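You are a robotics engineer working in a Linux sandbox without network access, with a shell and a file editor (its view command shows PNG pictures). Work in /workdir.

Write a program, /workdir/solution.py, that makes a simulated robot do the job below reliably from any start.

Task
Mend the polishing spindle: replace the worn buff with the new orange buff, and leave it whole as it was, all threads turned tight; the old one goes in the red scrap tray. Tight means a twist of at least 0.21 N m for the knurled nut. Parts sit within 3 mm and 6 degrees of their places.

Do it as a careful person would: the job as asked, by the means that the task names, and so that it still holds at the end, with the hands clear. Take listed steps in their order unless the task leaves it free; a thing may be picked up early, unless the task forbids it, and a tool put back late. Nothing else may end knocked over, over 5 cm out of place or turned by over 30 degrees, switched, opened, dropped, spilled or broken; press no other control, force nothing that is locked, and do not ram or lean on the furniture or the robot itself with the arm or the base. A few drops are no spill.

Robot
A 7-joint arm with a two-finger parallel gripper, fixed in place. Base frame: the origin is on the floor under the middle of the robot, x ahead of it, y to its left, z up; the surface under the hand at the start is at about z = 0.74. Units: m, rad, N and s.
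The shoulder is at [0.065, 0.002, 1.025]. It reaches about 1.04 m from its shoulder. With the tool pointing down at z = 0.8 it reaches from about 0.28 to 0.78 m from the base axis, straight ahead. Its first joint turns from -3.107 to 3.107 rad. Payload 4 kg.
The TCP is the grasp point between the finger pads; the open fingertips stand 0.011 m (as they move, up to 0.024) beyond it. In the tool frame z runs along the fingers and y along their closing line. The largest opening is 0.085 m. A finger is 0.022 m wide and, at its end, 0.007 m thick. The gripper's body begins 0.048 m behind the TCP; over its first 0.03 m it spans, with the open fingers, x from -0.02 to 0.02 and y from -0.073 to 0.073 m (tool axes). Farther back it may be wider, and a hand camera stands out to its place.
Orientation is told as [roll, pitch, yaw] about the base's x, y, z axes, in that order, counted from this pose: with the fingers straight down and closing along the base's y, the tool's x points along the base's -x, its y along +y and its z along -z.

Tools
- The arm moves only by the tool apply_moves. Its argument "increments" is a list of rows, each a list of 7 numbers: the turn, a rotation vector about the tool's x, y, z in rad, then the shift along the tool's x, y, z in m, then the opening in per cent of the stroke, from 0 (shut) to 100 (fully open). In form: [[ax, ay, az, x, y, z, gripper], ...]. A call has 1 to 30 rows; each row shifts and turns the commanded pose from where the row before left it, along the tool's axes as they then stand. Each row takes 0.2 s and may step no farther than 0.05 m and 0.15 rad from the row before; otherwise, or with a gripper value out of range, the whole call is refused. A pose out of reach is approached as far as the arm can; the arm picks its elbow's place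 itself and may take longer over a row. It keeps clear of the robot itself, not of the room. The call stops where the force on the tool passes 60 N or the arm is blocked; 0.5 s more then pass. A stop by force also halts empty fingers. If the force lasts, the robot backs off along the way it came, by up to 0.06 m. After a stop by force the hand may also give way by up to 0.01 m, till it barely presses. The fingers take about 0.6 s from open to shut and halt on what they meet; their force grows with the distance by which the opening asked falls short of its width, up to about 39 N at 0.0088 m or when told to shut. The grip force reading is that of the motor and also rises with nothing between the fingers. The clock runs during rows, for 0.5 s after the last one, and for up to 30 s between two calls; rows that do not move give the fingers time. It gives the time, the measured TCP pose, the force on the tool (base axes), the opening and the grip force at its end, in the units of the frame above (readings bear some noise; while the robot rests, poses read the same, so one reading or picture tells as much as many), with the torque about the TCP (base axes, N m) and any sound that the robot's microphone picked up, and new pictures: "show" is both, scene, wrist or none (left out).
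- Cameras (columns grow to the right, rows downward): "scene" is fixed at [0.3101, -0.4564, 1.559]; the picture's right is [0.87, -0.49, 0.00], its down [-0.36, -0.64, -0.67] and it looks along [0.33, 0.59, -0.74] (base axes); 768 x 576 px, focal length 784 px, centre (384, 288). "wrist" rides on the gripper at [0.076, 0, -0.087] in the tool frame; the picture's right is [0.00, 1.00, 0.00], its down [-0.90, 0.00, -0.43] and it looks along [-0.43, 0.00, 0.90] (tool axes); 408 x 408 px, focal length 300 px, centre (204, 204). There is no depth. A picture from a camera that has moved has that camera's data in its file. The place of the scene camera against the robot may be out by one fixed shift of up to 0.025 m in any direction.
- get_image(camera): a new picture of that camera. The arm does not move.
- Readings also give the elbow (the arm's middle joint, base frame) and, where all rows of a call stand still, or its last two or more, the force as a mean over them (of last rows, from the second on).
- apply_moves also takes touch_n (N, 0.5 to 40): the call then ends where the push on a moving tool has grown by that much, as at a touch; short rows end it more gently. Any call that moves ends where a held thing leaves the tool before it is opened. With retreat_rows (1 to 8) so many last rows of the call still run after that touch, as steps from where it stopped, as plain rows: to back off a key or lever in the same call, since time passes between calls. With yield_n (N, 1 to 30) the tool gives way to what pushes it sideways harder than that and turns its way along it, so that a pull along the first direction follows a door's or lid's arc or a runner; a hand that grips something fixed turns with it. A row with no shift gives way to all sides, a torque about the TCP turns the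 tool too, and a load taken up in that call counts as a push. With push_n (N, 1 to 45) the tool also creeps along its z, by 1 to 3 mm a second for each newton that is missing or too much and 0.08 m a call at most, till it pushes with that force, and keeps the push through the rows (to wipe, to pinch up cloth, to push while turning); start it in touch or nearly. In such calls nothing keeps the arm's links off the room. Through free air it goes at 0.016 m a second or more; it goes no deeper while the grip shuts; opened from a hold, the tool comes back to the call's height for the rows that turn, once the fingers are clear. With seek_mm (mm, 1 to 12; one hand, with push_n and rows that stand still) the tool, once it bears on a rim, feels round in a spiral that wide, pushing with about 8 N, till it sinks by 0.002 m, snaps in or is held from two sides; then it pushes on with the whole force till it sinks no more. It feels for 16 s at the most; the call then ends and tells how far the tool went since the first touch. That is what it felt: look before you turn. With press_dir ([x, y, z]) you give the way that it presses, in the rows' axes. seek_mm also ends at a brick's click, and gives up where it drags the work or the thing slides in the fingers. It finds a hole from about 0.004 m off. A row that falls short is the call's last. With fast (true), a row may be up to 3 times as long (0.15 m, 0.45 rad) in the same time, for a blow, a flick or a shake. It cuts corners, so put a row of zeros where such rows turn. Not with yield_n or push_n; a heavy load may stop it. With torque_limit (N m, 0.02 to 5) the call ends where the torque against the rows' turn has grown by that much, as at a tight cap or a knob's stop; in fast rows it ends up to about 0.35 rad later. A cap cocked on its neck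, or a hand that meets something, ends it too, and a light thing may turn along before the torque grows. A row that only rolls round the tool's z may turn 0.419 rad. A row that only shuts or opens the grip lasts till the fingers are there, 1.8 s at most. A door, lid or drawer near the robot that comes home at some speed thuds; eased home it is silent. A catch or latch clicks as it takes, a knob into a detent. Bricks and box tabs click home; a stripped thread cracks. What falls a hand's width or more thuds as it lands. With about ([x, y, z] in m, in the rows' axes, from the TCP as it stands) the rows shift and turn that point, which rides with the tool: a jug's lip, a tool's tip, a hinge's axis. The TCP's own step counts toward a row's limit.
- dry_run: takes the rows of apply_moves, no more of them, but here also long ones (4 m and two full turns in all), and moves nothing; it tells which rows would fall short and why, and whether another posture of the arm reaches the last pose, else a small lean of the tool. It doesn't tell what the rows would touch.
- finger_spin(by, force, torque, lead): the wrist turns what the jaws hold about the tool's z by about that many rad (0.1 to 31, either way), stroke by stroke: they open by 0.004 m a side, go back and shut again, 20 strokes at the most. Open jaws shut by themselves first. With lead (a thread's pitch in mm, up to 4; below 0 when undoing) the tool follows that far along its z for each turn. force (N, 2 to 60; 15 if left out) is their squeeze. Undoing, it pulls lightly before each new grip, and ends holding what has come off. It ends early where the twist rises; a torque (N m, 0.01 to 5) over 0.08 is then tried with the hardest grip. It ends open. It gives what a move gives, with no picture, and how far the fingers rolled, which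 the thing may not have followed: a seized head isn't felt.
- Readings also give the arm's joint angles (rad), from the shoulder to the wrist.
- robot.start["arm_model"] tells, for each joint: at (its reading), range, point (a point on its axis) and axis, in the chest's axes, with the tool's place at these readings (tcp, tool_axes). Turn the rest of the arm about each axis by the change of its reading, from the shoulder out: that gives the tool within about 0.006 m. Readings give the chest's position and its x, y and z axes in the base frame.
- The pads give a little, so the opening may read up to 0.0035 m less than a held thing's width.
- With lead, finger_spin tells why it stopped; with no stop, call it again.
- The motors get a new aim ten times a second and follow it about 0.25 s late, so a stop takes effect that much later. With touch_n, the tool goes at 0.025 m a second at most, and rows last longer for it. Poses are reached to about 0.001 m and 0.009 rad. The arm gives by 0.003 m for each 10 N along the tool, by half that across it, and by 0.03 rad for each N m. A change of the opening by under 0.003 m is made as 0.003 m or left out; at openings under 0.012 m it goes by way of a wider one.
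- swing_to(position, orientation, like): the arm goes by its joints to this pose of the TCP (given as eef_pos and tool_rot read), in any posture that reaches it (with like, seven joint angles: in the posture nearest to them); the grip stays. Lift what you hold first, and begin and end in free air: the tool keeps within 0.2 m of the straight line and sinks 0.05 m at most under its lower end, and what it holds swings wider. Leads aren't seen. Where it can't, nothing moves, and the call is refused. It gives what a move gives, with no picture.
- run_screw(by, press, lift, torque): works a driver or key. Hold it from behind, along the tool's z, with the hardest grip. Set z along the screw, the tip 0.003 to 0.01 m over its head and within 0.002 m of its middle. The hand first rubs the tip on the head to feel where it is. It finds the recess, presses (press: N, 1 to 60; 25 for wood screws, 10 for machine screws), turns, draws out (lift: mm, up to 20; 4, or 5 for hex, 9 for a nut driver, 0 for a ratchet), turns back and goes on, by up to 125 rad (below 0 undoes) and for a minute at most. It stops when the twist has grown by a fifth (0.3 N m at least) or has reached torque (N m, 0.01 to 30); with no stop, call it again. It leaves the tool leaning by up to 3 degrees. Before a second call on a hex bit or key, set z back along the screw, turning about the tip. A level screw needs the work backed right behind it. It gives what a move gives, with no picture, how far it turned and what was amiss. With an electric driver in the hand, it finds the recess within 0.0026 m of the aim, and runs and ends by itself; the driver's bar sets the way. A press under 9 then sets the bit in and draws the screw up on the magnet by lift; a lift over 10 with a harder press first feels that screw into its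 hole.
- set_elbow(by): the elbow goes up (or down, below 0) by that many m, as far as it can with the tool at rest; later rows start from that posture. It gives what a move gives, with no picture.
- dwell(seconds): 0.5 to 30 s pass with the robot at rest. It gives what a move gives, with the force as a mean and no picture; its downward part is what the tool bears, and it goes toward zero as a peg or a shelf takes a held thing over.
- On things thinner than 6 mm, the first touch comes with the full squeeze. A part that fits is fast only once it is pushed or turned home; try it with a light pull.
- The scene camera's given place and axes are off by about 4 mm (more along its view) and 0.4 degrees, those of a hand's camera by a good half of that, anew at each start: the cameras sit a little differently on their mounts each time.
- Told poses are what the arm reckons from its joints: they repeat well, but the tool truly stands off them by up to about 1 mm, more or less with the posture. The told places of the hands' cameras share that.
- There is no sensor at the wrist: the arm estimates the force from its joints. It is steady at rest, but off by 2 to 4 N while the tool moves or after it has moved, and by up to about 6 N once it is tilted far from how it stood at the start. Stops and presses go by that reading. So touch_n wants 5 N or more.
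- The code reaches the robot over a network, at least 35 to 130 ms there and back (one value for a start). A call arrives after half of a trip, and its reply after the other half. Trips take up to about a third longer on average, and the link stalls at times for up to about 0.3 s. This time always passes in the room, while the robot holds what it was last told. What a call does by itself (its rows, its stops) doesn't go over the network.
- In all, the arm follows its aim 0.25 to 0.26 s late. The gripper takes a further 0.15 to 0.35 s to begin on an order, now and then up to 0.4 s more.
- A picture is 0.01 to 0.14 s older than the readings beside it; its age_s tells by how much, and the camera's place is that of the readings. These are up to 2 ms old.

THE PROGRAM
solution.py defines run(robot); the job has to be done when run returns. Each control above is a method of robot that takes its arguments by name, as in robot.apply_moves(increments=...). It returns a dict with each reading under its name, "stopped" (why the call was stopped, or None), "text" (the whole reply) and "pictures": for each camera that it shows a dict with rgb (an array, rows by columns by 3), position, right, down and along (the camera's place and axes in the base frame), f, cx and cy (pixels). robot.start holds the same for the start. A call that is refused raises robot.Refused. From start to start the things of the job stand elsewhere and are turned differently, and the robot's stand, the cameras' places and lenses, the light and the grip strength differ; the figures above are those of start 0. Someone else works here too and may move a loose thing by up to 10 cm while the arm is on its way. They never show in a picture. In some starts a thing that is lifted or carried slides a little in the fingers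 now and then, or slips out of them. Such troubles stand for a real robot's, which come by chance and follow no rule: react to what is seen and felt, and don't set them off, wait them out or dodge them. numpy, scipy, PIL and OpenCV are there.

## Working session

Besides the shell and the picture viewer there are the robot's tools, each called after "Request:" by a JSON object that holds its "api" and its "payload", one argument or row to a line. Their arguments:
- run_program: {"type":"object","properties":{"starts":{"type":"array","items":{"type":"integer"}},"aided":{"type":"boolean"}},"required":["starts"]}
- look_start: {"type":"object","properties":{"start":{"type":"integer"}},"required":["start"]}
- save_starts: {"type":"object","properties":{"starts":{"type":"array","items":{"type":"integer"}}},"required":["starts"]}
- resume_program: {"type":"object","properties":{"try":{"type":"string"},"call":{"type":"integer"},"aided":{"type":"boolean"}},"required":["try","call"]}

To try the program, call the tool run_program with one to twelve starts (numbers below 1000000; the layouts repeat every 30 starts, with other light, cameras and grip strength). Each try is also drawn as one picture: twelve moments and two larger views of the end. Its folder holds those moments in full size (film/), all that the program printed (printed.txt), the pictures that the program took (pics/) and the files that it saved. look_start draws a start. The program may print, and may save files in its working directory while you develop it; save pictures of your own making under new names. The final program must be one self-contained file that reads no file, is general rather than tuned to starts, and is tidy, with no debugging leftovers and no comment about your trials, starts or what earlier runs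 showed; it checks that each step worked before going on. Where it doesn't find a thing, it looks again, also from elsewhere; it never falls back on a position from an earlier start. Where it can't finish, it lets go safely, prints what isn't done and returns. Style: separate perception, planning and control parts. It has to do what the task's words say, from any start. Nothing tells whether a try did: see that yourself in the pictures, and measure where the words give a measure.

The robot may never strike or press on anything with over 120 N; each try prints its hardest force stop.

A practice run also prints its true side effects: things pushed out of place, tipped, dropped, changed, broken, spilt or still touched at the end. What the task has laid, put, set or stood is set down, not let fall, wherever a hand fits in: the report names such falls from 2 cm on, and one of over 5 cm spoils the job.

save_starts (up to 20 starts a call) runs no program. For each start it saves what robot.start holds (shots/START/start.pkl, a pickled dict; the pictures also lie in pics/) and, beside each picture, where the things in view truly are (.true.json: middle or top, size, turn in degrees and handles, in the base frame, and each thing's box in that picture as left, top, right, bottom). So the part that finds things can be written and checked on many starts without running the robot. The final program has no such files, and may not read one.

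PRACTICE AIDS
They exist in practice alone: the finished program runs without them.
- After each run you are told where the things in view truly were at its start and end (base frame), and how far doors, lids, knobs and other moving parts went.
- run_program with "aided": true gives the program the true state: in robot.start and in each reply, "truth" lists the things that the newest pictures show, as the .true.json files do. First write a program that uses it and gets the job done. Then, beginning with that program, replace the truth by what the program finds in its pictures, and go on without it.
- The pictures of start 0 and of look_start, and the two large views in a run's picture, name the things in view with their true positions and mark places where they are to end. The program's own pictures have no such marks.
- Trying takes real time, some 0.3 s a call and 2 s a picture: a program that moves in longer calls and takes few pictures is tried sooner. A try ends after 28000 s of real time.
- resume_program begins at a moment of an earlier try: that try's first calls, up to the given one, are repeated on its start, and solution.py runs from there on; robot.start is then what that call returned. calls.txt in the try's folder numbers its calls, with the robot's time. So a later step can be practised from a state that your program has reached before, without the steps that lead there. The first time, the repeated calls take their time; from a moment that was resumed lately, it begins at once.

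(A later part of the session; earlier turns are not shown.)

```bash
cd /workdir && ls && wc -l src/*.py && cat mk.sh && cat src/a_model.py src/c_planning.py
```

```text
dev
mk.sh
pics
runs
shots
solution.py
src
start0
  104 src/a_model.py
  214 src/b_perception.py
  108 src/c_planning.py
  137 src/d_control.py
  409 src/e_job.py
  972 total
#!/bin/bash
cd /workdir; cat src/[a-e]_*.py > solution.py; if [ -n "$1" ]; then cat dev/spy.py dev/$1.py >> solution.py; fi; python3 -c "import ast;ast.parse(open('solution.py').read())"
"""Replace the worn buff of the polishing spindle.

The cap is pulled off, the nut is undone and the stack is laid out on the mat. The worn buff goes
in the scrap tray, and the stack is rebuilt on the new buff. Parts are handled with the hand
leaning, so that the rod passes the palm and the hand camera looks straight down at the part.

Sections: the job and the hand, perception, planning, control, the steps of the job.
Units are m, rad and N, in the base frame.
"""
import re
from contextlib import suppress
from dataclasses import dataclass
from functools import partial

import cv2
import numpy as np
from scipy.spatial.transform import Rotation

# ------------------------------------------------------------------ the job and the hand

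TABLE = 0.74
ROD_TOP = TABLE + 0.162
SPINDLE_TOP = TABLE + 0.174
UP = np.array([0.0, 0.0, 1.0])

STROKE = 0.085          # largest opening of the fingers
PAD_HALF_WIDTH = 0.011
LEAN = 0.70             # of the hand from the upright, while it handles a part
CRUISE = SPINDLE_TOP + 0.05
PITCH = 0.0015
THREAD = 0.009          # how far the nut travels from tight to free


PLATE_SIZE, PLATE_TOP = (0.14, 0.15), TABLE + 0.008
TRAY_SIZE, TRAY_RIM, TRAY_FLOOR = (0.108, 0.128), TABLE + 0.028, TABLE + 0.004


@dataclass(frozen=True)
class Part:
    """A round part of the spindle. Heights count from its foot."""
    name: str
    colour: str
    radius: float
    rim: float              # height of the upper edge of its widest circle
    seat: float             # z of its foot on the spindle
    width: float            # between the fingers
    hold: float = 0.002     # height that the fingers reach down to
    soft: bool = False

    @property
    def open(self):
        return self.width + 0.016

    @property
    def shut(self):
        """A buff is held lightly, or its hole would close on the rod."""
        return self.width - 0.0044 if self.soft else 0.0


def buff(name, colour, seat):
    return Part(name, colour, 0.026, 0.016, TABLE + seat, 0.052, soft=True)


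def spacer(name, seat):
    return Part(name, 'black', 0.013, 0.014, TABLE + seat, 0.026)


CAP = Part('tip cap', 'red', 0.010, 0.014, TABLE + 0.155, 0.020)
NUT = Part('knurled nut', 'brass', 0.015, 0.012, TABLE + 0.141, 0.030)
FLANGE = Part('steel flange', 'steel', 0.019, 0.004, TABLE + 0.128, 0.022, hold=0.006)
STACK = [FLANGE, buff('white buff', 'white', 0.112), spacer('upper spacer', 0.098),
         buff('yellow buff', 'yellow', 0.082), spacer('lower spacer', 0.068)]
WORN_BUFF = buff('worn buff', 'brown', 0.052)
NEW_BUFF = buff('new buff', 'orange', 0.052)


class Trouble(Exception):
    """A step did not work and cannot be put right."""


class Slipped(Exception):
    """The part is not, or no longer, properly in the fingers."""


def point(xy, z):
    return np.array([xy[0], xy[1], z], float)


def heading(angle):
    return np.array([np.cos(angle), np.sin(angle)])


def bearing(xy):
    return float(np.arctan2(xy[1], xy[0]))


def hand_axes(azimuth, lean):
    """Tool axes with the fingers leaning towards an azimuth, the camera on that side."""
    return Rotation.from_euler('yz', [-lean, azimuth]).as_matrix() @ np.diag([1.0, -1.0, -1.0])


def finger_reach(opening):
    """How far the fingertips stand beyond the TCP: they swing on links."""
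    return np.sqrt(0.0572 ** 2 - (opening / 2 - 0.005) ** 2) - 0.033


# ------------------------------------------------------------------ planning

LEFT, RIGHT = -1.2, 1.2     # the hand's azimuth against the bearing, as it comes from either side
SHOULDER = np.array([0.06, 0.0, 1.025])
UPPER_ARM, FOREARM, HAND_LENGTH = 0.421, 0.314, 0.31


def hold_position(part, xy, foot, axes):
    """The TCP that brings the pads' lowest corners to the part's sides, just over its foot."""
    leaning = axes[2, 0] > 0.1
    corner = np.array([-PAD_HALF_WIDTH * leaning, 0.0, finger_reach(part.width)])
    return point(xy, foot + part.hold) - axes @ corner


def arm_margin(position, axes):
    """How well the arm takes a pose, as a length: short of its reach, with the wrist bent."""
    span = position - HAND_LENGTH * axes[:, 2] - SHOULDER
    length = np.linalg.norm(span)
    margin = min(length - 0.27, 0.725 - length)
    if margin > 0:
        bend = np.arccos((length ** 2 + FOREARM ** 2 - UPPER_ARM ** 2) / (2 * length * FOREARM))
        slope = np.arcsin(span[2] / length) - bend
        forearm = point(np.cos(slope) * heading(bearing(span)), np.sin(slope))
        margin = min(margin, 0.1 * (np.arccos(forearm @ axes[:, 2]) - 0.2))
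    return margin


def spindle_clearance(position, axes, opening, spindle):
    """The least distance between the hand and the spindle, both taken as rounded shapes."""
    side = opening / 2
    balls = np.array([(0, sign * y, z, r) for sign in (-1, 1) for y, z, r in
                      ((side + 0.004, 0.01, 0.012), (side + 0.012, -0.025, 0.02),
                       (0.045, -0.06, 0.028))]
                     + [(0, 0, -z, 0.055) for z in (0.11, 0.16, 0.21, 0.26, 0.31)]
                     + [(0.076, 0, -0.09, 0.035)])
    centres = position + balls[:, :3] @ axes.T
    distance = np.linalg.norm(centres[:, :2] - spindle, axis=1)
    return min((np.hypot(np.maximum(distance - radius, 0), np.maximum(centres[:, 2] - top, 0))
                - balls[:, 3]).min() for radius, top in ((0.027, SPINDLE_TOP), (0.042, TABLE + 0.03)))


class Bench:
    """Which places of the mat are free, and how the hand can get at them."""

    def __init__(self, views, spindle):
        self.spindle = spindle
        seen_free = np.max([view.plan('mat', TABLE) for view in views], axis=0) > 0.5
        self.free = cv2.medianBlur(seen_free.astype(np.uint8), 3)

    def mark(self, xy, radius, free):
        self.free[np.linalg.norm(GRID - xy, axis=-1) < radius] = free

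    def _room(self):
        return cv2.distanceTransform(self.free, cv2.DIST_L2, 5) * CELL

    def _margin(self, part, xy, foot, axes):
        position = hold_position(part, xy, foot, axes)
        return min(arm_margin(position, axes), arm_margin(point(position, CRUISE), axes),
                   spindle_clearance(position, axes, part.open, self.spindle))

    def free_spot(self, part, lean):
        """The nearest place to the spindle where the part can be laid down and taken up again."""
        room = self._room()[::4, ::4]
        for spare in (0.045, 0.03):
            spots = GRID[::4, ::4][room > part.radius + spare]
            nearby = self.spindle + [-0.1, 0.12]
            for xy in spots[np.argsort(np.linalg.norm(spots - nearby, axis=1))]:
                poses = [hand_axes(bearing(xy) + LEFT, angle) for angle in (lean, LEAN)]
                if all(self._margin(part, xy, TABLE, axes) > 0.025 for axes in poses):
                    return xy
        raise Trouble(f'there is no room on the mat for the {part.name}')

    def approach(self, part, xy, foot):
        """The azimuth, against the bearing, that gives arm and fingers most room at a part."""
        self.mark(xy, part.radius + 0.014, True)
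        room = self._room()

        def merit(side):
            axes = hand_axes(bearing(xy) + side, LEAN)
            tips = [xy + sign * (part.open / 2 + 0.006) * axes[:2, 1] - back * axes[:2, 2]
                    for sign in (-1, 1) for back in (0.0, 0.02)]
            cells = np.clip(np.round((tips - GRID[0, 0]) / CELL), 0, np.array(room.shape) - 1)
            finger_room = room[tuple(cells.astype(int).T)].min()
            return (3 * min(self._margin(part, xy, foot, axes), 0.025) + min(finger_room, 0.022)
                    - 0.002 * abs(abs(side) - RIGHT) - 0.001 * (side > 0))

        return max(np.arange(-1.6, 1.61, 0.1), key=merit)


def route(position, axes, goal, goal_axes):
    """Waypoints that pass over the spindle. The hand changes sides standing nearly upright."""
    waypoints = []
    if position[2] < CRUISE - 0.005:
        waypoints.append((point(position, CRUISE), axes))

    def side(at, tool):
        return np.sin(bearing(tool[:2, 0]) - bearing(at))

    if side(position, axes) * side(goal, goal_axes) < -0.02:
        middle = (position[:2] + goal[:2]) / 2
        radius = np.clip(np.linalg.norm(middle), 0.45, 0.62)
        waypoints.append((point(radius * heading(bearing(middle)), CRUISE + 0.02),
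                          hand_axes(bearing(middle), 0.1)))
    if goal[2] < CRUISE - 0.005:
        waypoints.append((point(goal, CRUISE), goal_axes))
    return waypoints + [(goal, goal_axes)]
```

```bash
cd /workdir && cat src/b_perception.py
```

```text
# ------------------------------------------------------------------ perception

CELL = 0.002
GRID = np.stack(np.meshgrid(np.arange(0.15, 1.05, CELL), np.arange(-0.65, 0.65, CELL),
                            indexing='ij'), axis=-1)


def lifted(xy, z):
    return np.concatenate([xy, np.full(xy.shape[:-1] + (1,), z)], axis=-1)


class View:
    """A picture of the hand camera, with its pixels sorted by colour against the mat's."""

    def __init__(self, picture, tcp, tool_axes, gap, camera_shift, mat_tint=None):
        self.axes = np.array([picture['right'], picture['down'], picture['along']])
        self.origin = np.array(picture['position']) + camera_shift @ self.axes
        self.focal, self.centre = picture['f'], np.array([picture['cx'], picture['cy']]) - 0.5
        self.rgb = cv2.GaussianBlur(np.asarray(picture['rgb'], np.float32), (0, 0), 0.7)
        self.open = self._not_hand(tcp, tool_axes, gap)
        logs = np.log(cv2.GaussianBlur(self.rgb, (0, 0), 0.8) + 4)
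        tint = logs[..., [0, 2]] - logs[..., [1]]
        self.mat_tint = self._mat_tint(tint, logs[..., 1], mat_tint)
        self.colours = self._sort_colours(tint - self.mat_tint, logs[..., 1])

    def _not_hand(self, tcp, tool_axes, gap):
        rows, columns = np.indices(self.rgb.shape[:2])
        rays = np.dstack([columns - self.centre[0], rows - self.centre[1],
                          np.full(rows.shape, self.focal)]) @ self.axes @ tool_axes
        eye = (self.origin - tcp) @ tool_axes
        hidden = np.zeros(rows.shape, bool)
        for x in np.linspace(-PAD_HALF_WIDTH, PAD_HALF_WIDTH, 7):
            hit = eye + rays * ((x - eye[0]) / np.minimum(rays[..., :1], -1e-6))
            finger = (hit[..., 2] < finger_reach(gap) + 0.004) & (abs(hit[..., 1]) > gap / 2 - 0.002)
            hidden |= finger | (hit[..., 2] < -0.048)
        return ~hidden

    def _mat_tint(self, tint, light, known):
        """The commonest tint on the bench, or the one nearest to a known tint."""
        if known is None:
            bench = lifted(GRID[(abs(GRID - [0.55, 0.0]) < [0.2, 0.3]).all(axis=-1)][::9], TABLE)
            usable = (self.open & (light > np.log(50))).astype(np.float32)
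            samples = self.sample(tint, bench)[self.sample(usable, bench) > 0.9]
            known = np.median(samples, axis=0)
        near = self.open & (np.linalg.norm(tint - known, axis=-1) < 0.08)
        return np.median(tint[near], axis=0) if near.sum() > 2000 else known

    def _sort_colours(self, tint, light):
        warm, blue = tint[..., 0], tint[..., 1]
        mat = self.open & (np.hypot(warm, blue) < 0.10)
        light = light - (np.median(light[mat]) if mat.any() else np.log(120))
        plain = np.hypot(warm - 0.21, blue - 0.12) < 0.14
        glare = self.rgb[..., 1] > 215
        golden = (warm > 0.05) & (warm < 0.62) & (blue < -0.12)
        masks = {
            'mat': mat,
            'blue': np.hypot(warm + 0.03, blue - 0.22) < 0.12,
            'red': (warm > 0.62) & (blue > -0.25) & (light > -2.6),
            'orange': (warm > 0.54) & (blue < -0.3),
            'yellow': golden & (blue < -0.45),
            'brass': golden | (glare & ~mat),
            'steel': plain | (glare & ~mat),
            'white': (plain & (light > -0.2)) | (glare & ~mat),
            'black': plain & (light < 0.0),
            'brown': (warm > 0.25) & (warm < 0.95) & (blue > -0.6) & (light < -0.45),
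        }
        masks['ground'] = masks['mat'] | masks['blue']
        masks['open'] = self.open
        return {name: (mask & self.open).astype(np.float32) for name, mask in masks.items()}

    def sample(self, image, points):
        """The image's values where these points appear; zero outside the picture."""
        local = (points - self.origin) @ self.axes.T
        pixels = self.centre + self.focal * local[..., :2] / np.maximum(local[..., 2:], 1e-3)
        flat = np.clip(pixels, -10, 5000).astype(np.float32).reshape(-1, points.shape[-2], 2)
        values = cv2.remap(image, flat, None, cv2.INTER_LINEAR)
        return values.reshape(points.shape[:-1] + image.shape[2:])

    def plan(self, colour, z):
        """A colour's mask, laid on the grid at a height."""
        return self.sample(self.colours[colour], lifted(GRID, z))

    def pixel_size(self, position):
        return np.linalg.norm(position - self.origin) / self.focal


def ring_mean(plan, inner, outer):
    span = np.arange(-int(outer / CELL), int(outer / CELL) + 1) * CELL
    distance = np.hypot(*np.meshgrid(span, span))
    kernel = ((distance >= inner) & (distance <= outer)).astype(np.float32)
    return cv2.filter2D(plan, -1, kernel / kernel.sum(), borderType=cv2.BORDER_CONSTANT)


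def find_rectangle(views, colour, size, z):
    """The middle of a rectangle of this colour and size that stands on the mat, or None."""
    best, least = None, 0.03
    for view in views:
        mask = cv2.morphologyEx((view.plan(colour, z) > 0.5).astype(np.uint8), cv2.MORPH_OPEN,
                                np.ones((3, 3), np.uint8))
        mat = view.plan('mat', z)
        for outline in cv2.findContours(mask, cv2.RETR_EXTERNAL, cv2.CHAIN_APPROX_SIMPLE)[0]:
            (column, row), sides, angle = cv2.minAreaRect(outline)
            misfit = np.abs(np.sort(sides) * CELL - size).sum()
            if misfit < least:
                corners = cv2.boxPoints(((column, row), (sides[0] + 12, sides[1] + 12), angle))
                border = cv2.polylines(np.zeros_like(mask), [corners.astype(np.int32)], True, 1)
                if mat[border > 0].mean() > 0.4:
                    best, least = GRID[0, 0] + CELL * np.array([row, column]), misfit
    return best


def find_discs(view, part, foot=TABLE, on_ground=True):
    """(score, xy) of the patches that have the part's colour and about its size."""
    z = foot + 0.7 * part.rim
    own = view.plan(part.colour, z)
    around = view.plan('ground', z) if on_ground else view.plan('open', z) - own
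    blur = 0.002 + 2.5 * (view.origin[2] - z) / view.focal
    band = part.radius + blur, part.radius + blur + 0.005
    seen = np.maximum(ring_mean(view.plan('open', z), *band), 0.5)
    score = ring_mean(own, 0.5 * part.radius, part.radius - 0.001) * ring_mean(around, *band) / seen
    found = []
    while score.max() > 0.4 and len(found) < 5:
        cell = np.unravel_index(score.argmax(), score.shape)
        found.append((float(score[cell]), GRID[cell]))
        score[np.linalg.norm(GRID - GRID[cell], axis=-1) < 2 * part.radius] = 0
    return found


def fit_circle(view, guess, z, radius, reach, squeeze=np.eye(2)):
    """Fit a level circle to the picture's edges, within reach of a guess.

    Gives its middle, its radius and the share of its visible length that lies on an edge.
    """
    normals = heading(np.linspace(0, 2 * np.pi, 90, endpoint=False)).T @ squeeze
    pixel = view.pixel_size(point(guess, z))

    def contrast(centres, radii):
        inner, outer = (lifted(centres + (radii + side) * normals, z) for side in (-pixel, pixel))
        seen = view.sample(view.colours['open'], outer) > 0.9
        step = view.sample(view.rgb, outer) - view.sample(view.rgb, inner)
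        return np.linalg.norm(step, axis=-1) * seen, seen

    span = np.arange(-reach, reach + 1e-9, pixel)
    centres = guess + np.stack(np.meshgrid(span, span), axis=-1).reshape(-1, 1, 2)
    radii = radius * np.array([0.96, 0.98, 1.0, 1.02])
    strength, seen = contrast(centres, radii[:, None, None, None])
    score = np.sqrt(np.minimum(strength, 60)).sum(axis=-1) / np.maximum(seen.sum(axis=-1), 20)
    size, place = np.unravel_index(score.argmax(), score.shape)
    centre, radius = centres[place, 0], radii[size]

    offsets = np.linspace(-2.5, 2.5, 41) * pixel
    for _ in range(2):
        strength, seen = contrast(centre, radius + offsets[:, None, None])
        peak = strength.argmax(axis=0)
        edge = seen.all(axis=0) & (strength.max(axis=0) > 8) & (peak > 0) & (peak < 40)
        if edge.sum() < 10:
            return centre, radius, 0.0
        design = np.column_stack([normals, np.ones(len(normals))])[edge]
        found, weight = offsets[peak[edge]], np.ones(edge.sum())
        for _ in range(8):
            step = np.linalg.solve((design.T * weight) @ design + 0.05 * np.eye(3),
                                   (design.T * weight) @ found)
            misfit = (found - design @ step) / pixel
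            weight = 1 / (1 + (misfit / 0.4) ** 2)
        centre, radius = centre + step[:2], radius + step[2]
    return centre, radius, (abs(misfit) < 0.7).sum() / max(seen.all(axis=0).sum(), 15)


def measure_part(view, part, guess, foot, reach=0.004, squeeze=np.eye(2)):
    """The exact place of an upright part that is seen from above near a guess, or None."""
    z = foot + part.rim
    centre, radius, support = fit_circle(view, guess, z, part.radius, reach, squeeze)
    face = lifted(centre + 0.72 * part.radius * heading(np.linspace(0, 2 * np.pi, 40)).T, z)
    seen = view.sample(view.colours['open'], face).sum()
    share = view.sample(view.colours[part.colour], face).sum() / max(seen, 5)
    if support > 0.45 and share > 0.6 and abs(radius - part.radius) < 0.0006 + 0.06 * part.radius:
        return centre
    return None


def camera_error(sights, z):
    """How far the camera is off its told place, and where each posture of the arm finds a point.

    sights maps postures to their (view, xy) sightings of the point. The camera's error turns
    with the hand and the point does not, which sets the two apart.
    """
    count = len(sights)
    design, seen = [np.hstack([0.03 * np.eye(3), np.zeros((3, 2 * count))])], [np.zeros(3)]
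    for index, sightings in enumerate(sights.values()):
        for view, xy in sightings:
            ray = point(xy, z) - view.origin
            slide = view.axes[:, :2] - np.outer(view.axes[:, 2], ray[:2] / ray[2])
            design.append(np.hstack([-slide.T, np.eye(2, 2 * count, 2 * index)]))
            seen.append(xy)
    solution = np.linalg.lstsq(np.vstack(design), np.concatenate(seen), rcond=None)[0]
    return solution[:3], dict(zip(sights, solution[3:].reshape(count, 2)))


class Eye:
    """The hand camera, with what has been learned about it."""

    def __init__(self, arm):
        self.arm = arm
        self.shift = np.zeros(3)
        self.mat_tint = None

    def look(self):
        arm = self.arm
        picture = arm.robot.get_image(camera='wrist')['pictures']['wrist']
        view = View(picture, arm.position, arm.axes, arm.gap, self.shift, self.mat_tint)
        self.mat_tint = view.mat_tint
        return view
```

```bash
cd /workdir && cat src/d_control.py
```

```text
# ------------------------------------------------------------------ control

class Arm:
    """Moves in the base frame, on top of the robot's rows in tool axes."""

    DOWNWARD = np.diag([-1.0, 1.0, -1.0])   # the tool's axes at zero roll, pitch and yaw

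    def __init__(self, robot):
        self.robot = robot
        self.reading = robot.start
        self.opening = STROKE
        self.aim, self.aim_axes = self.position, self.axes

    @property
    def position(self):
        return np.array(self.reading['eef_pos'])

    @property
    def axes(self):
        return Rotation.from_euler('xyz', self.reading['tool_rot']).as_matrix() @ self.DOWNWARD

    @property
    def gap(self):
        return self.reading['finger_gap']

    @property
    def holds(self):
        """Whether the fingers press on something, and not on each other."""
        return self.reading['finger_force'] > 0.4 and self.gap > 0.014

    def heard(self, sound):
        return sound in self.reading['text']

    def _send(self, rows, **options):
        per_cent = float(np.clip(100 * self.opening / STROKE, 0, 100))
        increments = [[*map(float, row), per_cent] for row in rows]
        self.reading = self.robot.apply_moves(increments=increments, **{'show': 'none', **options})
        return self.reading['stopped']

    def _rows(self, waypoints, step, turn_step=0.14):
        rows, position, axes = [], self.aim, self.aim_axes
        for goal, goal_axes in waypoints:
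            turn = Rotation.from_matrix(axes.T @ goal_axes).as_rotvec()
            shift = goal - position
            count = int(max(np.linalg.norm(shift) / step, np.linalg.norm(turn) / turn_step)) + 1
            for _ in range(count):
                rows.append([*(turn / count), *(axes.T @ shift / count)])
                axes = axes @ Rotation.from_rotvec(turn / count).as_matrix()
            position = goal
        return rows

    def _run(self, rows, goal, goal_axes, **options):
        for first in range(0, len(rows), 30):
            stopped = self._send(rows[first:first + 30], **options)
            if stopped:
                self.aim, self.aim_axes = self.position, self.axes
                return stopped
        self.aim, self.aim_axes = goal, goal_axes
        return None

    def push(self, position, axes=None, step=0.002, **options):
        """Move where something may resist; tells why the robot stopped, or None."""
        axes = self.aim_axes if axes is None else axes
        return self._run(self._rows([(position, axes)], step), position, axes, **options)

    def roll(self, angle, step=0.3, **options):
        """Turn the upright hand, anticlockwise as seen from above; tells why it stopped."""
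        count = int(abs(angle) / step) + 1
        axes = self.aim_axes @ Rotation.from_euler('z', -angle).as_matrix()
        return self._run([[0, 0, -angle / count, 0, 0, 0]] * count, self.aim, axes, **options)

    def move(self, position, axes=None, step=0.04):
        """Move through free air."""
        axes = self.aim_axes if axes is None else axes
        for _ in range(3):
            stopped = self.push(position, axes, step)
            if not stopped:
                break
            if 'left the tool' not in stopped:
                raise Trouble(f'the arm was stopped: {stopped}')
            if not self.holds:
                raise Slipped()
        # The rows count from the robot's own aim, which is only known through the readings.
        error = Rotation.from_matrix(axes.T @ self.axes).as_rotvec()
        self.aim = position + 0.6 * (self.position - position)
        self.aim_axes = axes @ Rotation.from_rotvec(0.6 * error).as_matrix()
        if np.linalg.norm(self.position - position) > 0.02:
            raise Trouble(f'the arm does not reach {np.round(position, 3)}')

    def slide(self, position, stage=0.012, touch=9):
        """Go straight up or down, steering back onto the line at each stage.

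        The joints stick when they stand, so the hand is placed best while it moves.
        Tells how far short of the goal something was felt.
        """
        stalls = 0
        while abs(position[2] - self.position[2]) > 0.0012 and stalls < 3:
            before = self.position[2]
            goal = self.aim + np.clip(position - self.position, -stage, stage) * [0.5, 0.5, 1.0]
            goal[:2] = np.clip(goal[:2], position[:2] - 0.003, position[:2] + 0.003)
            stopped = self.push(goal, step=0.004, touch_n=touch)
            headway = abs(self.position[2] - before)
            if stopped and 'left the tool' not in stopped and headway < 0.002:
                break
            stalls = stalls + 1 if headway < 0.001 else 0
        return abs(position[2] - self.position[2])

    def grip(self, opening):
        self.opening = opening
        self._run([np.zeros(6)], self.aim, self.aim_axes)

    def spin(self, angle, force, torque):
        """Turn a nut clockwise, stroke by stroke; tells how far, and whether the twist was reached."""
        self.reading = self.robot.finger_spin(by=angle, force=force, torque=torque, lead=1000 * PITCH)
        self.aim, self.aim_axes, self.opening = self.position, self.axes, self.gap
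        rolled = re.search(r'fingers rolled: (\S+)', self.reading['text'])
        return float(rolled[1]) if rolled else 0.0, 'rose to the torque' in self.reading['text']

    def unwind(self, turn=0.0):
        """Roll the upright hand back, the way it came, to an azimuth against the bearing."""
        wrist = self.reading['joint angles'][6]
        ahead = bearing(self.axes[:2, 0]) - bearing(self.position) - wrist
        self.roll(turn - wrist - np.arctan2(np.sin(ahead), np.cos(ahead)), step=0.4)

    def swing(self, position, axes):
        """Go by the joints to a pose, with the elbow up and the wrist in mid range."""
        angles = Rotation.from_matrix(axes @ self.DOWNWARD.T).as_euler('xyz')
        like = [bearing(position), 0.2, 0.0, 1.4, 0.0, 1.4, 0.0]
        try:
            self.reading = self.robot.swing_to(
                position=position.tolist(), orientation=angles.tolist(), like=like)
        except self.robot.Refused:
            return False
        self.aim, self.aim_axes = self.position, self.axes
        return not self.reading['stopped']
```

```bash
cd /workdir && cat src/e_job.py
```

```text
# ------------------------------------------------------------------ the steps of the job

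UPRIGHT = 0.0
SWING = 2.0             # the hand turns this far to either side of the bearing to undo the nut
TWIST = 0.36            # N m asked of the nut: 0.21, and room for the error of the reading
CARRY_STEP = 0.025
DEEPER = 0.007          # on the rod the fingers reach below a buff, so that it may slide a little
SURVEYS = ((0.5, 1.16, 0.55), (0.6, 1.08, 0.6), (0.42, 1.1, 0.3))    # radius, height, lean
TRIES = 4


class Job:
    def __init__(self, robot):
        self.arm = Arm(robot)
        self.eye = Eye(self.arm)
        self.bench = None
        self.spindle = self.tray = None
        self.axis = {}      # the rod's xy as the arm reckons it, for LEFT, UPRIGHT and RIGHT
        self.places = {}    # where each loose part was last known to lie

    def steps(self):
        """The job in its order, as (description, action)."""
        def each(verb, action, parts):
            return [(f'{verb} the {part.name}', partial(action, part)) for part in parts]

        return [('find the spindle, the tray and the new buff', self.find_job),
                ('measure the spindle', self.find_axis),
                *each('take off', self.take_off, [CAP, NUT, *STACK, WORN_BUFF]),
                ('put the worn buff in the tray', self.see_to_scrap),
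                *each('put on', self.put_on, [NEW_BUFF, *STACK[::-1], NUT]),
                ('tighten the nut', self.tighten_nut),
                *each('put on', self.put_on, [CAP]),
                ('check that the worn buff is still in the tray', self.see_to_scrap)]

    def travel(self, goal, axes, step=0.04):
        for position, tool in route(self.arm.position, self.arm.aim_axes, goal, axes):
            self.arm.move(position, tool, step)

    def rod_axes(self, side):
        return hand_axes(bearing(self.spindle) + side, LEAN)

    def let_go(self, part):
        self.arm.grip(part.open)
        self.arm.move(point(self.arm.position, max(self.arm.position[2], CRUISE)), step=0.02)

    # ---- finding things

    def survey(self, radius, height, lean):
        """Pictures of the whole bench from above."""
        views = []
        for angle in (0.4, 0.0, -0.4):
            self.travel(point(radius * heading(angle), height), hand_axes(angle, lean))
            views.append(self.eye.look())
        return views

    def find_job(self):
        arm = self.arm
        if not any(arm.swing(point(radius * heading(angle), 1.2), hand_axes(angle, 0.3))
                   for radius, angle in ((0.48, 0.0), (0.42, 0.4), (0.42, -0.4))):
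            raise Trouble('the arm finds no way to its working posture')
        arm.grip(STROKE)
        views = []
        for outlook in SURVEYS:
            views += self.survey(*outlook)
            self.spindle = find_rectangle(views, 'blue', PLATE_SIZE, PLATE_TOP)
            self.tray = find_rectangle(views, 'red', TRAY_SIZE, TRAY_RIM)
            buffs = [found for view in views for found in find_discs(view, NEW_BUFF)]
            if self.spindle is not None and self.tray is not None and buffs:
                self.places[NEW_BUFF] = max(buffs, key=lambda found: found[0])[1]
                self.bench = Bench(views, self.spindle)
                return
        raise Trouble('the spindle, the tray or the new buff is not to be seen')

    def sight_cap(self, reach):
        view = self.eye.look()
        xy, _, support = fit_circle(view, self.spindle, CAP.seat + CAP.rim, CAP.radius, reach)
        if support < 0.45:
            raise Trouble('the tip cap is not to be seen on the spindle')
        return view, xy

    def find_axis(self):
        """Sight the cap from all round, for the camera's error and the rod's exact place."""
        z, forward = CAP.seat + CAP.rim, bearing(self.spindle)
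        self.travel(point(self.spindle, CRUISE), self.rod_axes(RIGHT))
        view = self.eye.look()
        caps = [xy for _, xy in find_discs(view, CAP, CAP.seat, on_ground=False)]
        if caps:
            self.spindle = min(caps, key=lambda xy: np.linalg.norm(xy - self.spindle))
        sights = {RIGHT: [self.sight_cap(0.005)], UPRIGHT: [], LEFT: []}
        self.spindle = sights[RIGHT][0][1]
        for turn in (SWING, 0.0, -SWING):
            self.arm.move(point(self.spindle, CRUISE - 0.015), hand_axes(forward + turn, 0.0))
            sights[UPRIGHT].append(self.sight_cap(0.009))
        for back in (0.06, 0.0):
            xy = self.spindle - back * heading(forward + LEFT)
            self.arm.move(point(xy, CRUISE), self.rod_axes(LEFT))
            sights[LEFT].append(self.sight_cap(0.009))
        self.eye.shift, self.axis = camera_error(sights, z)
        self.spindle = self.bench.spindle = self.axis[UPRIGHT]

    def centre_camera(self, part):
        """A held part is midway between the fingers, which shows the camera's sideways error."""
        arm = self.arm
        xy = self.place_in_hand(part)
        if xy is None or not arm.holds:
            return
        error = (xy - arm.position[:2]) @ arm.axes[:2, 1]
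        self.eye.shift[0] -= error
        for side in (LEFT, RIGHT):
            self.axis[side] = self.axis[side] - error * self.rod_axes(side)[:2, 1]

    def find_tray(self):
        """Find the tray anew; gives the picture that shows it."""
        azimuth = bearing(self.tray) + LEFT
        outlooks = [(point(self.tray - back * heading(azimuth), CRUISE + 0.04), hand_axes(azimuth, LEAN))
                    for back in (0.15, 0.24)]
        outlooks += [(point(radius * heading(angle), height), hand_axes(angle, lean))
                     for radius, height, lean in SURVEYS for angle in (0.4, 0.0)]
        for position, axes in outlooks:
            self.travel(position, axes, CARRY_STEP)
            view = self.eye.look()
            tray = find_rectangle([view], 'red', TRAY_SIZE, TRAY_RIM)
            if tray is not None:
                self.tray = tray
                return view
        raise Trouble('the scrap tray is not to be seen')

    def look_for(self, part, near, foot):
        """The part's exact place, if it is close to where the camera looks down."""
        view = self.eye.look()
        for _, xy in sorted(find_discs(view, part, foot), key=lambda f: np.linalg.norm(f[1] - near)):
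            if np.linalg.norm(xy - near) < 0.03:
                return measure_part(view, part, xy, foot)
        return None

    def map_bench(self, outlook=SURVEYS[0]):
        self.arm.opening = STROKE
        views = self.survey(*outlook)
        self.bench = Bench(views, self.spindle)
        return views

    def search(self, part):
        """Places where the part may lie, the likeliest first."""
        if part in self.places:
            yield self.places.pop(part)
        for outlook in SURVEYS:
            views = self.map_bench(outlook)
            tried = []
            for _, xy in sorted((found for view in views for found in find_discs(view, part)),
                                key=lambda found: -found[0]):
                if all(np.linalg.norm(xy - other) > 0.02 for other in tried + list(self.places.values())):
                    tried.append(xy)
                    yield xy

    def place_in_hand(self, part):
        """Where the held part is now, seen from above; None if it is not held as it was taken."""
        arm = self.arm
        corner = arm.position - hold_position(part, (0, 0), 0.0, arm.axes)
        across = arm.axes[:2, 1]
        squeeze = np.eye(2) - part.soft * (1 - arm.gap / part.width) * np.outer(across, across)
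        return measure_part(self.eye.look(), part, corner[:2], corner[2], 0.005, squeeze)

    # ---- parts on the bench

    def close_on(self, part):
        """Grip; tells whether the part is in the fingers, and opens them again if it is not."""
        arm = self.arm
        arm.grip(part.shut)
        if part.soft and not arm.holds:
            arm.grip(part.shut)
        if arm.holds and abs(arm.gap - part.width + 0.003 * part.soft) < 0.003 + 0.003 * part.soft:
            return True
        arm.grip(part.open)
        return False

    def take_from_bench(self, part):
        """Find the part and lift it; tells from which side the hand holds it."""
        arm = self.arm
        for xy in self.search(part):
            foot = TABLE
            side = self.bench.approach(part, xy, foot)
            axes = hand_axes(bearing(xy) + side, LEAN)
            arm.opening = part.open
            self.travel(hold_position(part, xy, foot + 0.06, axes), axes)
            xy = self.look_for(part, xy, foot)
            if xy is None:
                continue
            arm.move(hold_position(part, xy, foot + 0.025, axes))
            xy = measure_part(self.eye.look(), part, xy, foot)
            if xy is None:
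                continue
            position = hold_position(part, xy, foot, axes)
            arm.move(position + 0.02 * UP)
            if arm.slide(position, 0.01, touch=7) < 0.003 and self.close_on(part):
                arm.move(position + 0.03 * UP, step=0.015)
                return LEFT if side < 0 else RIGHT
        raise Trouble(f'the {part.name} is not to be found')

    def set_down(self, part, xy, floor, lean):
        arm, axes = self.arm, hand_axes(bearing(xy) + LEFT, lean)
        position = hold_position(part, xy, floor, axes)
        self.travel(position + 0.03 * UP, axes, CARRY_STEP)
        if not arm.holds:
            raise Slipped()
        arm.slide(position - 0.001 * UP, 0.04, touch=6)
        self.let_go(part)

    def park(self, part, lean=LEAN):
        xy = self.bench.free_spot(part, lean)
        self.set_down(part, xy, TABLE, lean)
        self.places[part] = xy
        self.bench.mark(xy, part.radius, False)

    def recover(self, part):
        """After a slip, lay down a part that is still in the fingers; tells whether it was."""
        self.arm.grip(max(part.shut - 0.004, 0.0))
        with suppress(Slipped):
            if self.arm.holds:
                self.park(part, 0.0 if self.arm.axes[2, 0] < 0.1 else LEAN)
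                return True
        self.let_go(part)
        return False

    def scrap(self):
        self.find_tray()
        self.set_down(WORN_BUFF, self.tray, TRAY_FLOOR, LEAN)

    def see_to_scrap(self):
        """Look whether the worn buff lies in the tray, and fetch it if it does not."""
        for _ in range(TRIES):
            view = self.find_tray()
            if any(np.linalg.norm(xy - self.tray) < 0.045
                   for _, xy in find_discs(view, WORN_BUFF, TRAY_FLOOR, on_ground=False)):
                return
            try:
                self.take_from_bench(WORN_BUFF)
                self.scrap()
            except Slipped:
                self.recover(WORN_BUFF)
        raise Trouble('the worn buff does not stay in the tray')

    # ---- taking parts off the rod

    def grip_on_rod(self, part, foot):
        """Grip where the part sits on the rod; tells whether it is there."""
        arm, axes = self.arm, self.rod_axes(LEFT)
        position = hold_position(part, self.axis[LEFT], foot - DEEPER * part.soft, axes)
        arm.opening = part.open
        self.travel(point(position, CRUISE), axes)
        if arm.slide(position + 0.018 * UP, 0.08) > 0.003 or arm.slide(position, 0.006) > 0.003:
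            raise Trouble(f'something is in the way of the {part.name} on the rod')
        return self.close_on(part)

    def lift_off_rod(self, part):
        arm = self.arm
        clear = hold_position(part, self.axis[LEFT], ROD_TOP + 0.008, arm.aim_axes)
        if part is CAP:
            arm.move(clear + 0.005 * UP, step=0.002)
        elif arm.slide(clear, touch=20) > 0.003:
            self.let_go(part)
            raise Slipped()
        if not part.soft:
            self.centre_camera(part)
        arm.move(point(arm.position, CRUISE), step=CARRY_STEP)
        if not arm.holds:
            raise Slipped()

    def straddle_nut(self, foot):
        """Bring the open fingers of the upright hand to the nut's sides."""
        arm = self.arm
        axes = hand_axes(bearing(arm.aim_axes[:2, 0]), 0.0)
        position = hold_position(NUT, self.axis[UPRIGHT], foot - 0.001, axes)
        for _ in range(3):
            arm.move(position, axes, 0.02)
            if np.linalg.norm(arm.position - position) < 0.001:
                break

    def unscrew_nut(self, foot):
        """Turn the nut under a light pull until it lifts; tells whether it was there."""
        arm = self.arm
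        arm.opening = NUT.open
        self.travel(point(self.spindle, CRUISE), hand_axes(bearing(self.spindle) - SWING, 0.0))
        for stroke in range(16):
            self.straddle_nut(foot)
            if not self.close_on(NUT):
                return False
            start = arm.position
            arm.push(arm.aim + (0.0045 if stroke else 0.001) * UP)
            arm.roll(2 * SWING)
            if arm.holds and arm.position[2] - start[2] > 0.0032:
                arm.move(point(arm.position, CRUISE), step=0.005)
                arm.unwind()
                return True
            arm.grip(NUT.open)
            arm.unwind(-SWING)
            foot = min(foot + PITCH * SWING / np.pi, NUT.seat + THREAD)
        raise Trouble('the nut does not come off')

    def take_off(self, part):
        """Take a part off the spindle and lay it down. One that falls off is looked for later."""
        for attempt in range(TRIES):
            try:
                if part is NUT:
                    there = self.unscrew_nut(NUT.seat + THREAD * (attempt > 0))
                elif there := self.grip_on_rod(part, part.seat):
                    self.lift_off_rod(part)
                if not there and attempt == 0:
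                    raise Trouble(f'the {part.name} is not on the spindle')
                if not there:
                    self.map_bench()
                elif part is WORN_BUFF:
                    self.scrap()
                else:
                    self.park(part, 0.0 if part is NUT else LEAN)
                return
            except Slipped:
                if self.recover(part):
                    return
        raise Trouble(f'the {part.name} keeps slipping back')

    # ---- putting parts on the rod

    def thread_on(self, part, side, rest):
        """Thread the held part on the rod and carry it down until its foot is at rest."""
        arm, axes = self.arm, self.rod_axes(side)
        tip = hold_position(part, self.axis[side], ROD_TOP, axes)
        depth = min(ROD_TOP - rest, 0.014)
        self.travel(tip + 0.02 * UP, axes, CARRY_STEP)
        for miss in ((0, 0), (0, 0), (1, 0), (-1, 0), (0, 1), (0, -1), (0, 0)):
            xy = self.place_in_hand(part)
            if xy is None:
                raise Slipped()
            over = point(arm.position[:2] + self.axis[side] + 0.001 * np.array(miss) - xy, tip[2])
            arm.move(over + 0.014 * UP)
            arm.slide(over + 0.002 * UP, 0.006)
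            entered = arm.slide(over - depth * UP, 0.008, touch=7) < depth - 0.003
            # A buff that meets the rod's end is not felt: it is pushed up in the fingers.
            if entered and (not part.soft or self.place_in_hand(part) is not None):
                if arm.slide(over + (rest - ROD_TOP - 0.001) * UP) < 0.004:
                    return
            arm.slide(over + 0.02 * UP, touch=20)
        raise Trouble(f'the {part.name} does not go on the rod')

    def press_cap_home(self):
        arm = self.arm
        for depth in (0.010, 0.016, 0.020):
            arm.push(point(arm.aim, arm.position[2] - depth))
            snapped, seated = arm.heard('snap'), arm.position[2]
            arm.push(point(arm.aim, seated + 0.003 * (not snapped)))
            if not arm.holds:
                raise Slipped()
            if snapped or arm.position[2] - seated < 0.0012:
                return
        raise Trouble('the tip cap does not snap on')

    def put_on(self, part):
        rest = part.seat + THREAD * (part is NUT)
        for _ in range(TRIES):
            try:
                self.thread_on(part, self.take_from_bench(part), rest)
            except Slipped:
                if self.recover(part) or not self.grip_on_rod(part, rest):
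                    continue
            if part is CAP:
                self.press_cap_home()
            self.let_go(part)
            return
        raise Trouble(f'the {part.name} keeps slipping from the fingers')

    def tighten_nut(self):
        """Run the nut down until the twist has been reached twice running."""
        arm, full = self.arm, 2 * np.pi * THREAD / PITCH
        self.travel(point(self.spindle, CRUISE), hand_axes(bearing(self.spindle), 0.0))
        turned, stops = 0.0, 0
        for _ in range(12):
            self.straddle_nut(NUT.seat + THREAD * max(1 - turned / full, 0))
            if turned < full:
                angle, stopped = arm.spin(min(full + 2 - turned, 31), 15, TWIST)
            else:
                angle, stopped = arm.spin(np.pi, 40, TWIST)
            turned, stops = turned + angle, (stops + 1) * stopped
            if stops == 2:
                break
        self.let_go(NUT)
        arm.unwind()
        if stops < 2 or turned < 0.8 * full:
            raise Trouble('the nut does not come down tight')

    # ---- ending

    def clear_hands(self):
        """Set down whatever is held, and take the hand up and out of the way."""
        arm = self.arm
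        arm.grip(STROKE)
        arm.move(point(arm.position, max(arm.position[2], CRUISE + 0.05)))


def run(robot):
    job = Job(robot)
    steps = job.steps()
    try:
        while steps:
            steps[0][1]()
            steps.pop(0)
    except (Trouble, Slipped, robot.Refused) as trouble:
        print(f'Stopped: {trouble}. Not done:', '; '.join(name for name, _ in steps))
    job.clear_hands()
```

```bash
cd /workdir && cat dev/spy.py dev/t1.py dev/sum.py dev/f.sh dev/off.py; ls dev runs | head -120
```

```text
# ================================================================== DEV HARNESS
import pickle as _pk
_tr = open('trace.txt', 'w', buffering=1)
def tr(*a): print(*a, file=_tr)
np.set_printoptions(suppress=True, linewidth=200, precision=4)
class Spy:
    def __init__(s, robot, verbose=True):
        s.r = robot; s.start = robot.start; s.Refused = robot.Refused; s.log = []; s.verbose = verbose; s.truth = {}; s.n = 0; s.watch = None
        s.note(robot.start)
    def note(s, rep):
        s.seen = [t['name'] for t in rep.get('truth') or []]
        for t in rep.get('truth') or []: s.truth[t['name']] = t
    def __getattr__(s, name):
        f = getattr(s.r, name)
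        def call(**kw):
            s.n += 1
            try: rep = f(**kw)
            except s.Refused as e:
                tr('#%d' % s.n, name, 'REFUSED', e); raise
            s.note(rep); s.log.append((s.n, name, kw, rep))
            if s.verbose and 'eef_pos' in rep:
                extra = [l[:160].replace('; the commanded pose is now the measured one', '').replace('the force on the tool changed by as much as was asked', 'TOUCH').replace('the held thing left the tool', 'LEFT') for l in rep['text'].split('\n') if l and not l.startswith(('t:', 'eef', 'tool_rot', 'contact', 'torque', 'finger_', 'joint', 'elbow', 'chest', 'mean force', 'picture', 'truth'))]
                extra += ['%s%s t%d' % (n[:6], t.get('centre'), t.get('tilt', 0)) for n, t in s.truth.items() if s.watch and s.watch in n and t.get('size', [0])[0] < 0.06 and n in s.seen]
                o = {k: v for k, v in kw.items() if k not in ('increments', 'show', 'position', 'orientation', 'like')}
                tr('#%d t%.0f %s n%d %s p%s F%s Tz%.2f g%.1f/%.1f %s' % (s.n, rep['t'], name[:5], len(kw.get('increments', [])), o or '', rep['eef_pos'], rep['contact_force'], rep['torque'][2], rep['finger_gap'] * 1e3, rep['finger_force'], ' | '.join(extra)))
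            return rep
        return call
    def save(s): _pk.dump(s.log, open('log.pkl', 'wb'))

def _wrap(cls, names):
    for n in names:
        def mk(f, n):
            def g(self, *a, **k):
                if a and hasattr(a[0], 'name'): self.arm.robot.watch = {'new buff': 'orange', 'upper spacer': 'spacer', 'lower spacer': 'spacer'}.get(a[0].name, a[0].name)
                tr('>>', n, *[getattr(x, 'name', x if np.ndim(x) < 2 else '') for x in a])
                r = f(self, *a, **k)
                if r is not None and not isinstance(r, (View, list)): tr('<<', n, r)
                return r
            return g
        if hasattr(cls, n): setattr(cls, n, mk(getattr(cls, n), n))
_wrap(Job, [n for n in vars(Job) if not n.startswith('_') and n not in ('steps', 'travel', 'rod_axes', 'search', 'survey', 'sight_cap', 'close_on', 'straddle_nut')])
_fc = fit_circle
def fit_circle(view, guess, z, radius, *a):
    r = _fc(view, guess, z, radius, *a); tr('   fit r%.1f z%.3f' % (radius * 1e3, z), 'at', r[0], 'moved', ((r[0] - guess) * 1e3).round(1), 'r%.2f s%.2f' % (r[1] * 1e3, r[2])); return r
_run = run
def run(robot):
    spy = Spy(robot)
    try: _run(spy)
    finally: spy.save()
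import sys,re,glob
for d in sorted(glob.glob(f'/workdir/runs/{sys.argv[1]}_start*'),key=lambda d:int(d.split('start')[1])):
    t=open(d+'/trace.txt').read(); c=lambda k:len(re.findall(k,t))
    spins=re.findall(r'fingers rolled: (\S+) \| strokes: \d+( \| stopped)?',t)
    print(d.split('_')[1],'LEFT',c('LEFT'),'hand',c('>> place_in_hand'),'rod',c('>> grip_on_rod'),'bench',c('>> take_from_bench'),'look',c('>> look_for'),'map',c('>> map_bench'),'recover',re.findall(r'>> recover (.*)',t),'tray',c('>> find_tray'),re.findall(r'heard: (\w+)',t),'spin',' '.join('%.1f%s'%(float(a),'!'*bool(b)) for a,b in spins), 'OOR'*c('out of reach'))
sed 's/apply //; s/ Tz[-0-9.]*//; s/stopped in row//; s/{.touch_n.: /T/' | cut -c1-150
import pickle,sys,time
exec(open('/workdir/src/a_model.py').read()+open('/workdir/src/b_perception.py').read())
np.set_printoptions(suppress=True,linewidth=200,precision=2)
D=np.diag([-1.,1,-1])
def load(run):
    L=pickle.load(open(f'/workdir/runs/{run}/log.pkl','rb')); T={}; out={}; last=None
    for n,name,kw,rep in L:
        for t in rep.get('truth',[]): T[t['name']]=t
        if 'eef_pos' in rep: last=rep
        if 'wrist' in rep.get('pictures',{}): out[n]=(rep['pictures']['wrist'],np.array(last['eef_pos']),Rotation.from_euler('xyz',last['tool_rot']).as_matrix()@D,last['finger_gap'])
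    return out,T
def paint(v):
    col={'mat':(0,150,0),'blue':(200,80,0),'steel':(150,150,150),'black':(60,60,60),'white':(255,255,255),'brown':(20,60,110),'brass':(0,170,170),'yellow':(0,255,255),'orange':(0,130,255),'red':(0,0,255)}
    im=np.zeros(v.rgb.shape,np.uint8); im[v.open]=(255,0,255)
    for k,c in col.items(): im[v.colours[k]>0]=c
    return np.hstack([v.rgb[...,::-1].astype(np.uint8),im])
dev:
base.py
col.py
crop.py
f.sh
geo.py
kin.py
m0.png
m1.png
m2.png
m3.png
m4.png
mont.py
o1.py
o2.py
o3.py
off.py
spy.py
st0.py
sum.py
t1.py
t2.py
t3.py
t4.py
t_collect.py
top.py
v.png
z0.png
z1.png

runs:
003_start0
004_start3
005_start0
006_start0
007_start0
008_start0
009_start0
010_start0
011_start0
012_start0
013_start0
014_start1
014_start12
014_start13
014_start14
014_start15
014_start2
014_start22
014_start26
014_start28
014_start5
014_start7
014_start8
015_start0
016_start0
017_start0
018_start0
019_start0
020_start0
021_start0
022_start0
023_start0
024_start0
025_start1
025_start2
025_start3
025_start4
026_start4
026_start5
026_start6
026_start7
026_start8
026_start9
```

```bash
cd /workdir && grep -n -i -E "lift_off_rod|centre_camera|grip_on_rod|place_in_hand|take_off|find_axis" runs/026_start5/trace.txt | head -60; wc -l runs/026_start5/trace.txt
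```

```text
7:>> find_axis
20:>> take_off tip cap
21:>> grip_on_rod tip cap 0.895
28:<< grip_on_rod True
29:>> lift_off_rod tip cap
31:>> centre_camera tip cap
32:>> place_in_hand tip cap
34:<< place_in_hand [ 0.5976 -0.0406]
44:>> take_off knurled nut
117:>> take_off steel flange
118:>> grip_on_rod steel flange 0.868
125:<< grip_on_rod True
126:>> lift_off_rod steel flange
131:>> centre_camera steel flange
132:>> place_in_hand steel flange
134:<< place_in_hand [ 0.5955 -0.0405]
144:>> take_off white buff
145:>> grip_on_rod white buff 0.852
152:<< grip_on_rod True
153:>> lift_off_rod white buff
169:>> take_off upper spacer
170:>> grip_on_rod upper spacer 0.838
177:<< grip_on_rod True
178:>> lift_off_rod upper spacer
185:>> centre_camera upper spacer
186:>> place_in_hand upper spacer
188:<< place_in_hand [ 0.5953 -0.04  ]
198:>> take_off yellow buff
199:>> grip_on_rod yellow buff 0.822
207:<< grip_on_rod True
208:>> lift_off_rod yellow buff
227:>> take_off lower spacer
228:>> grip_on_rod lower spacer 0.808
236:<< grip_on_rod True
237:>> lift_off_rod lower spacer
247:>> centre_camera lower spacer
248:>> place_in_hand lower spacer
250:<< place_in_hand [ 0.5958 -0.0389]
261:>> take_off worn buff
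262:>> grip_on_rod worn buff 0.792
270:<< grip_on_rod True
271:>> lift_off_rod worn buff
290:>> grip_on_rod worn buff 0.792
298:<< grip_on_rod True
299:>> lift_off_rod worn buff
318:>> grip_on_rod worn buff 0.792
326:<< grip_on_rod True
327:>> lift_off_rod worn buff
346:>> grip_on_rod worn buff 0.792
354:<< grip_on_rod True
355:>> lift_off_rod worn buff
376 runs/026_start5/trace.txt
```

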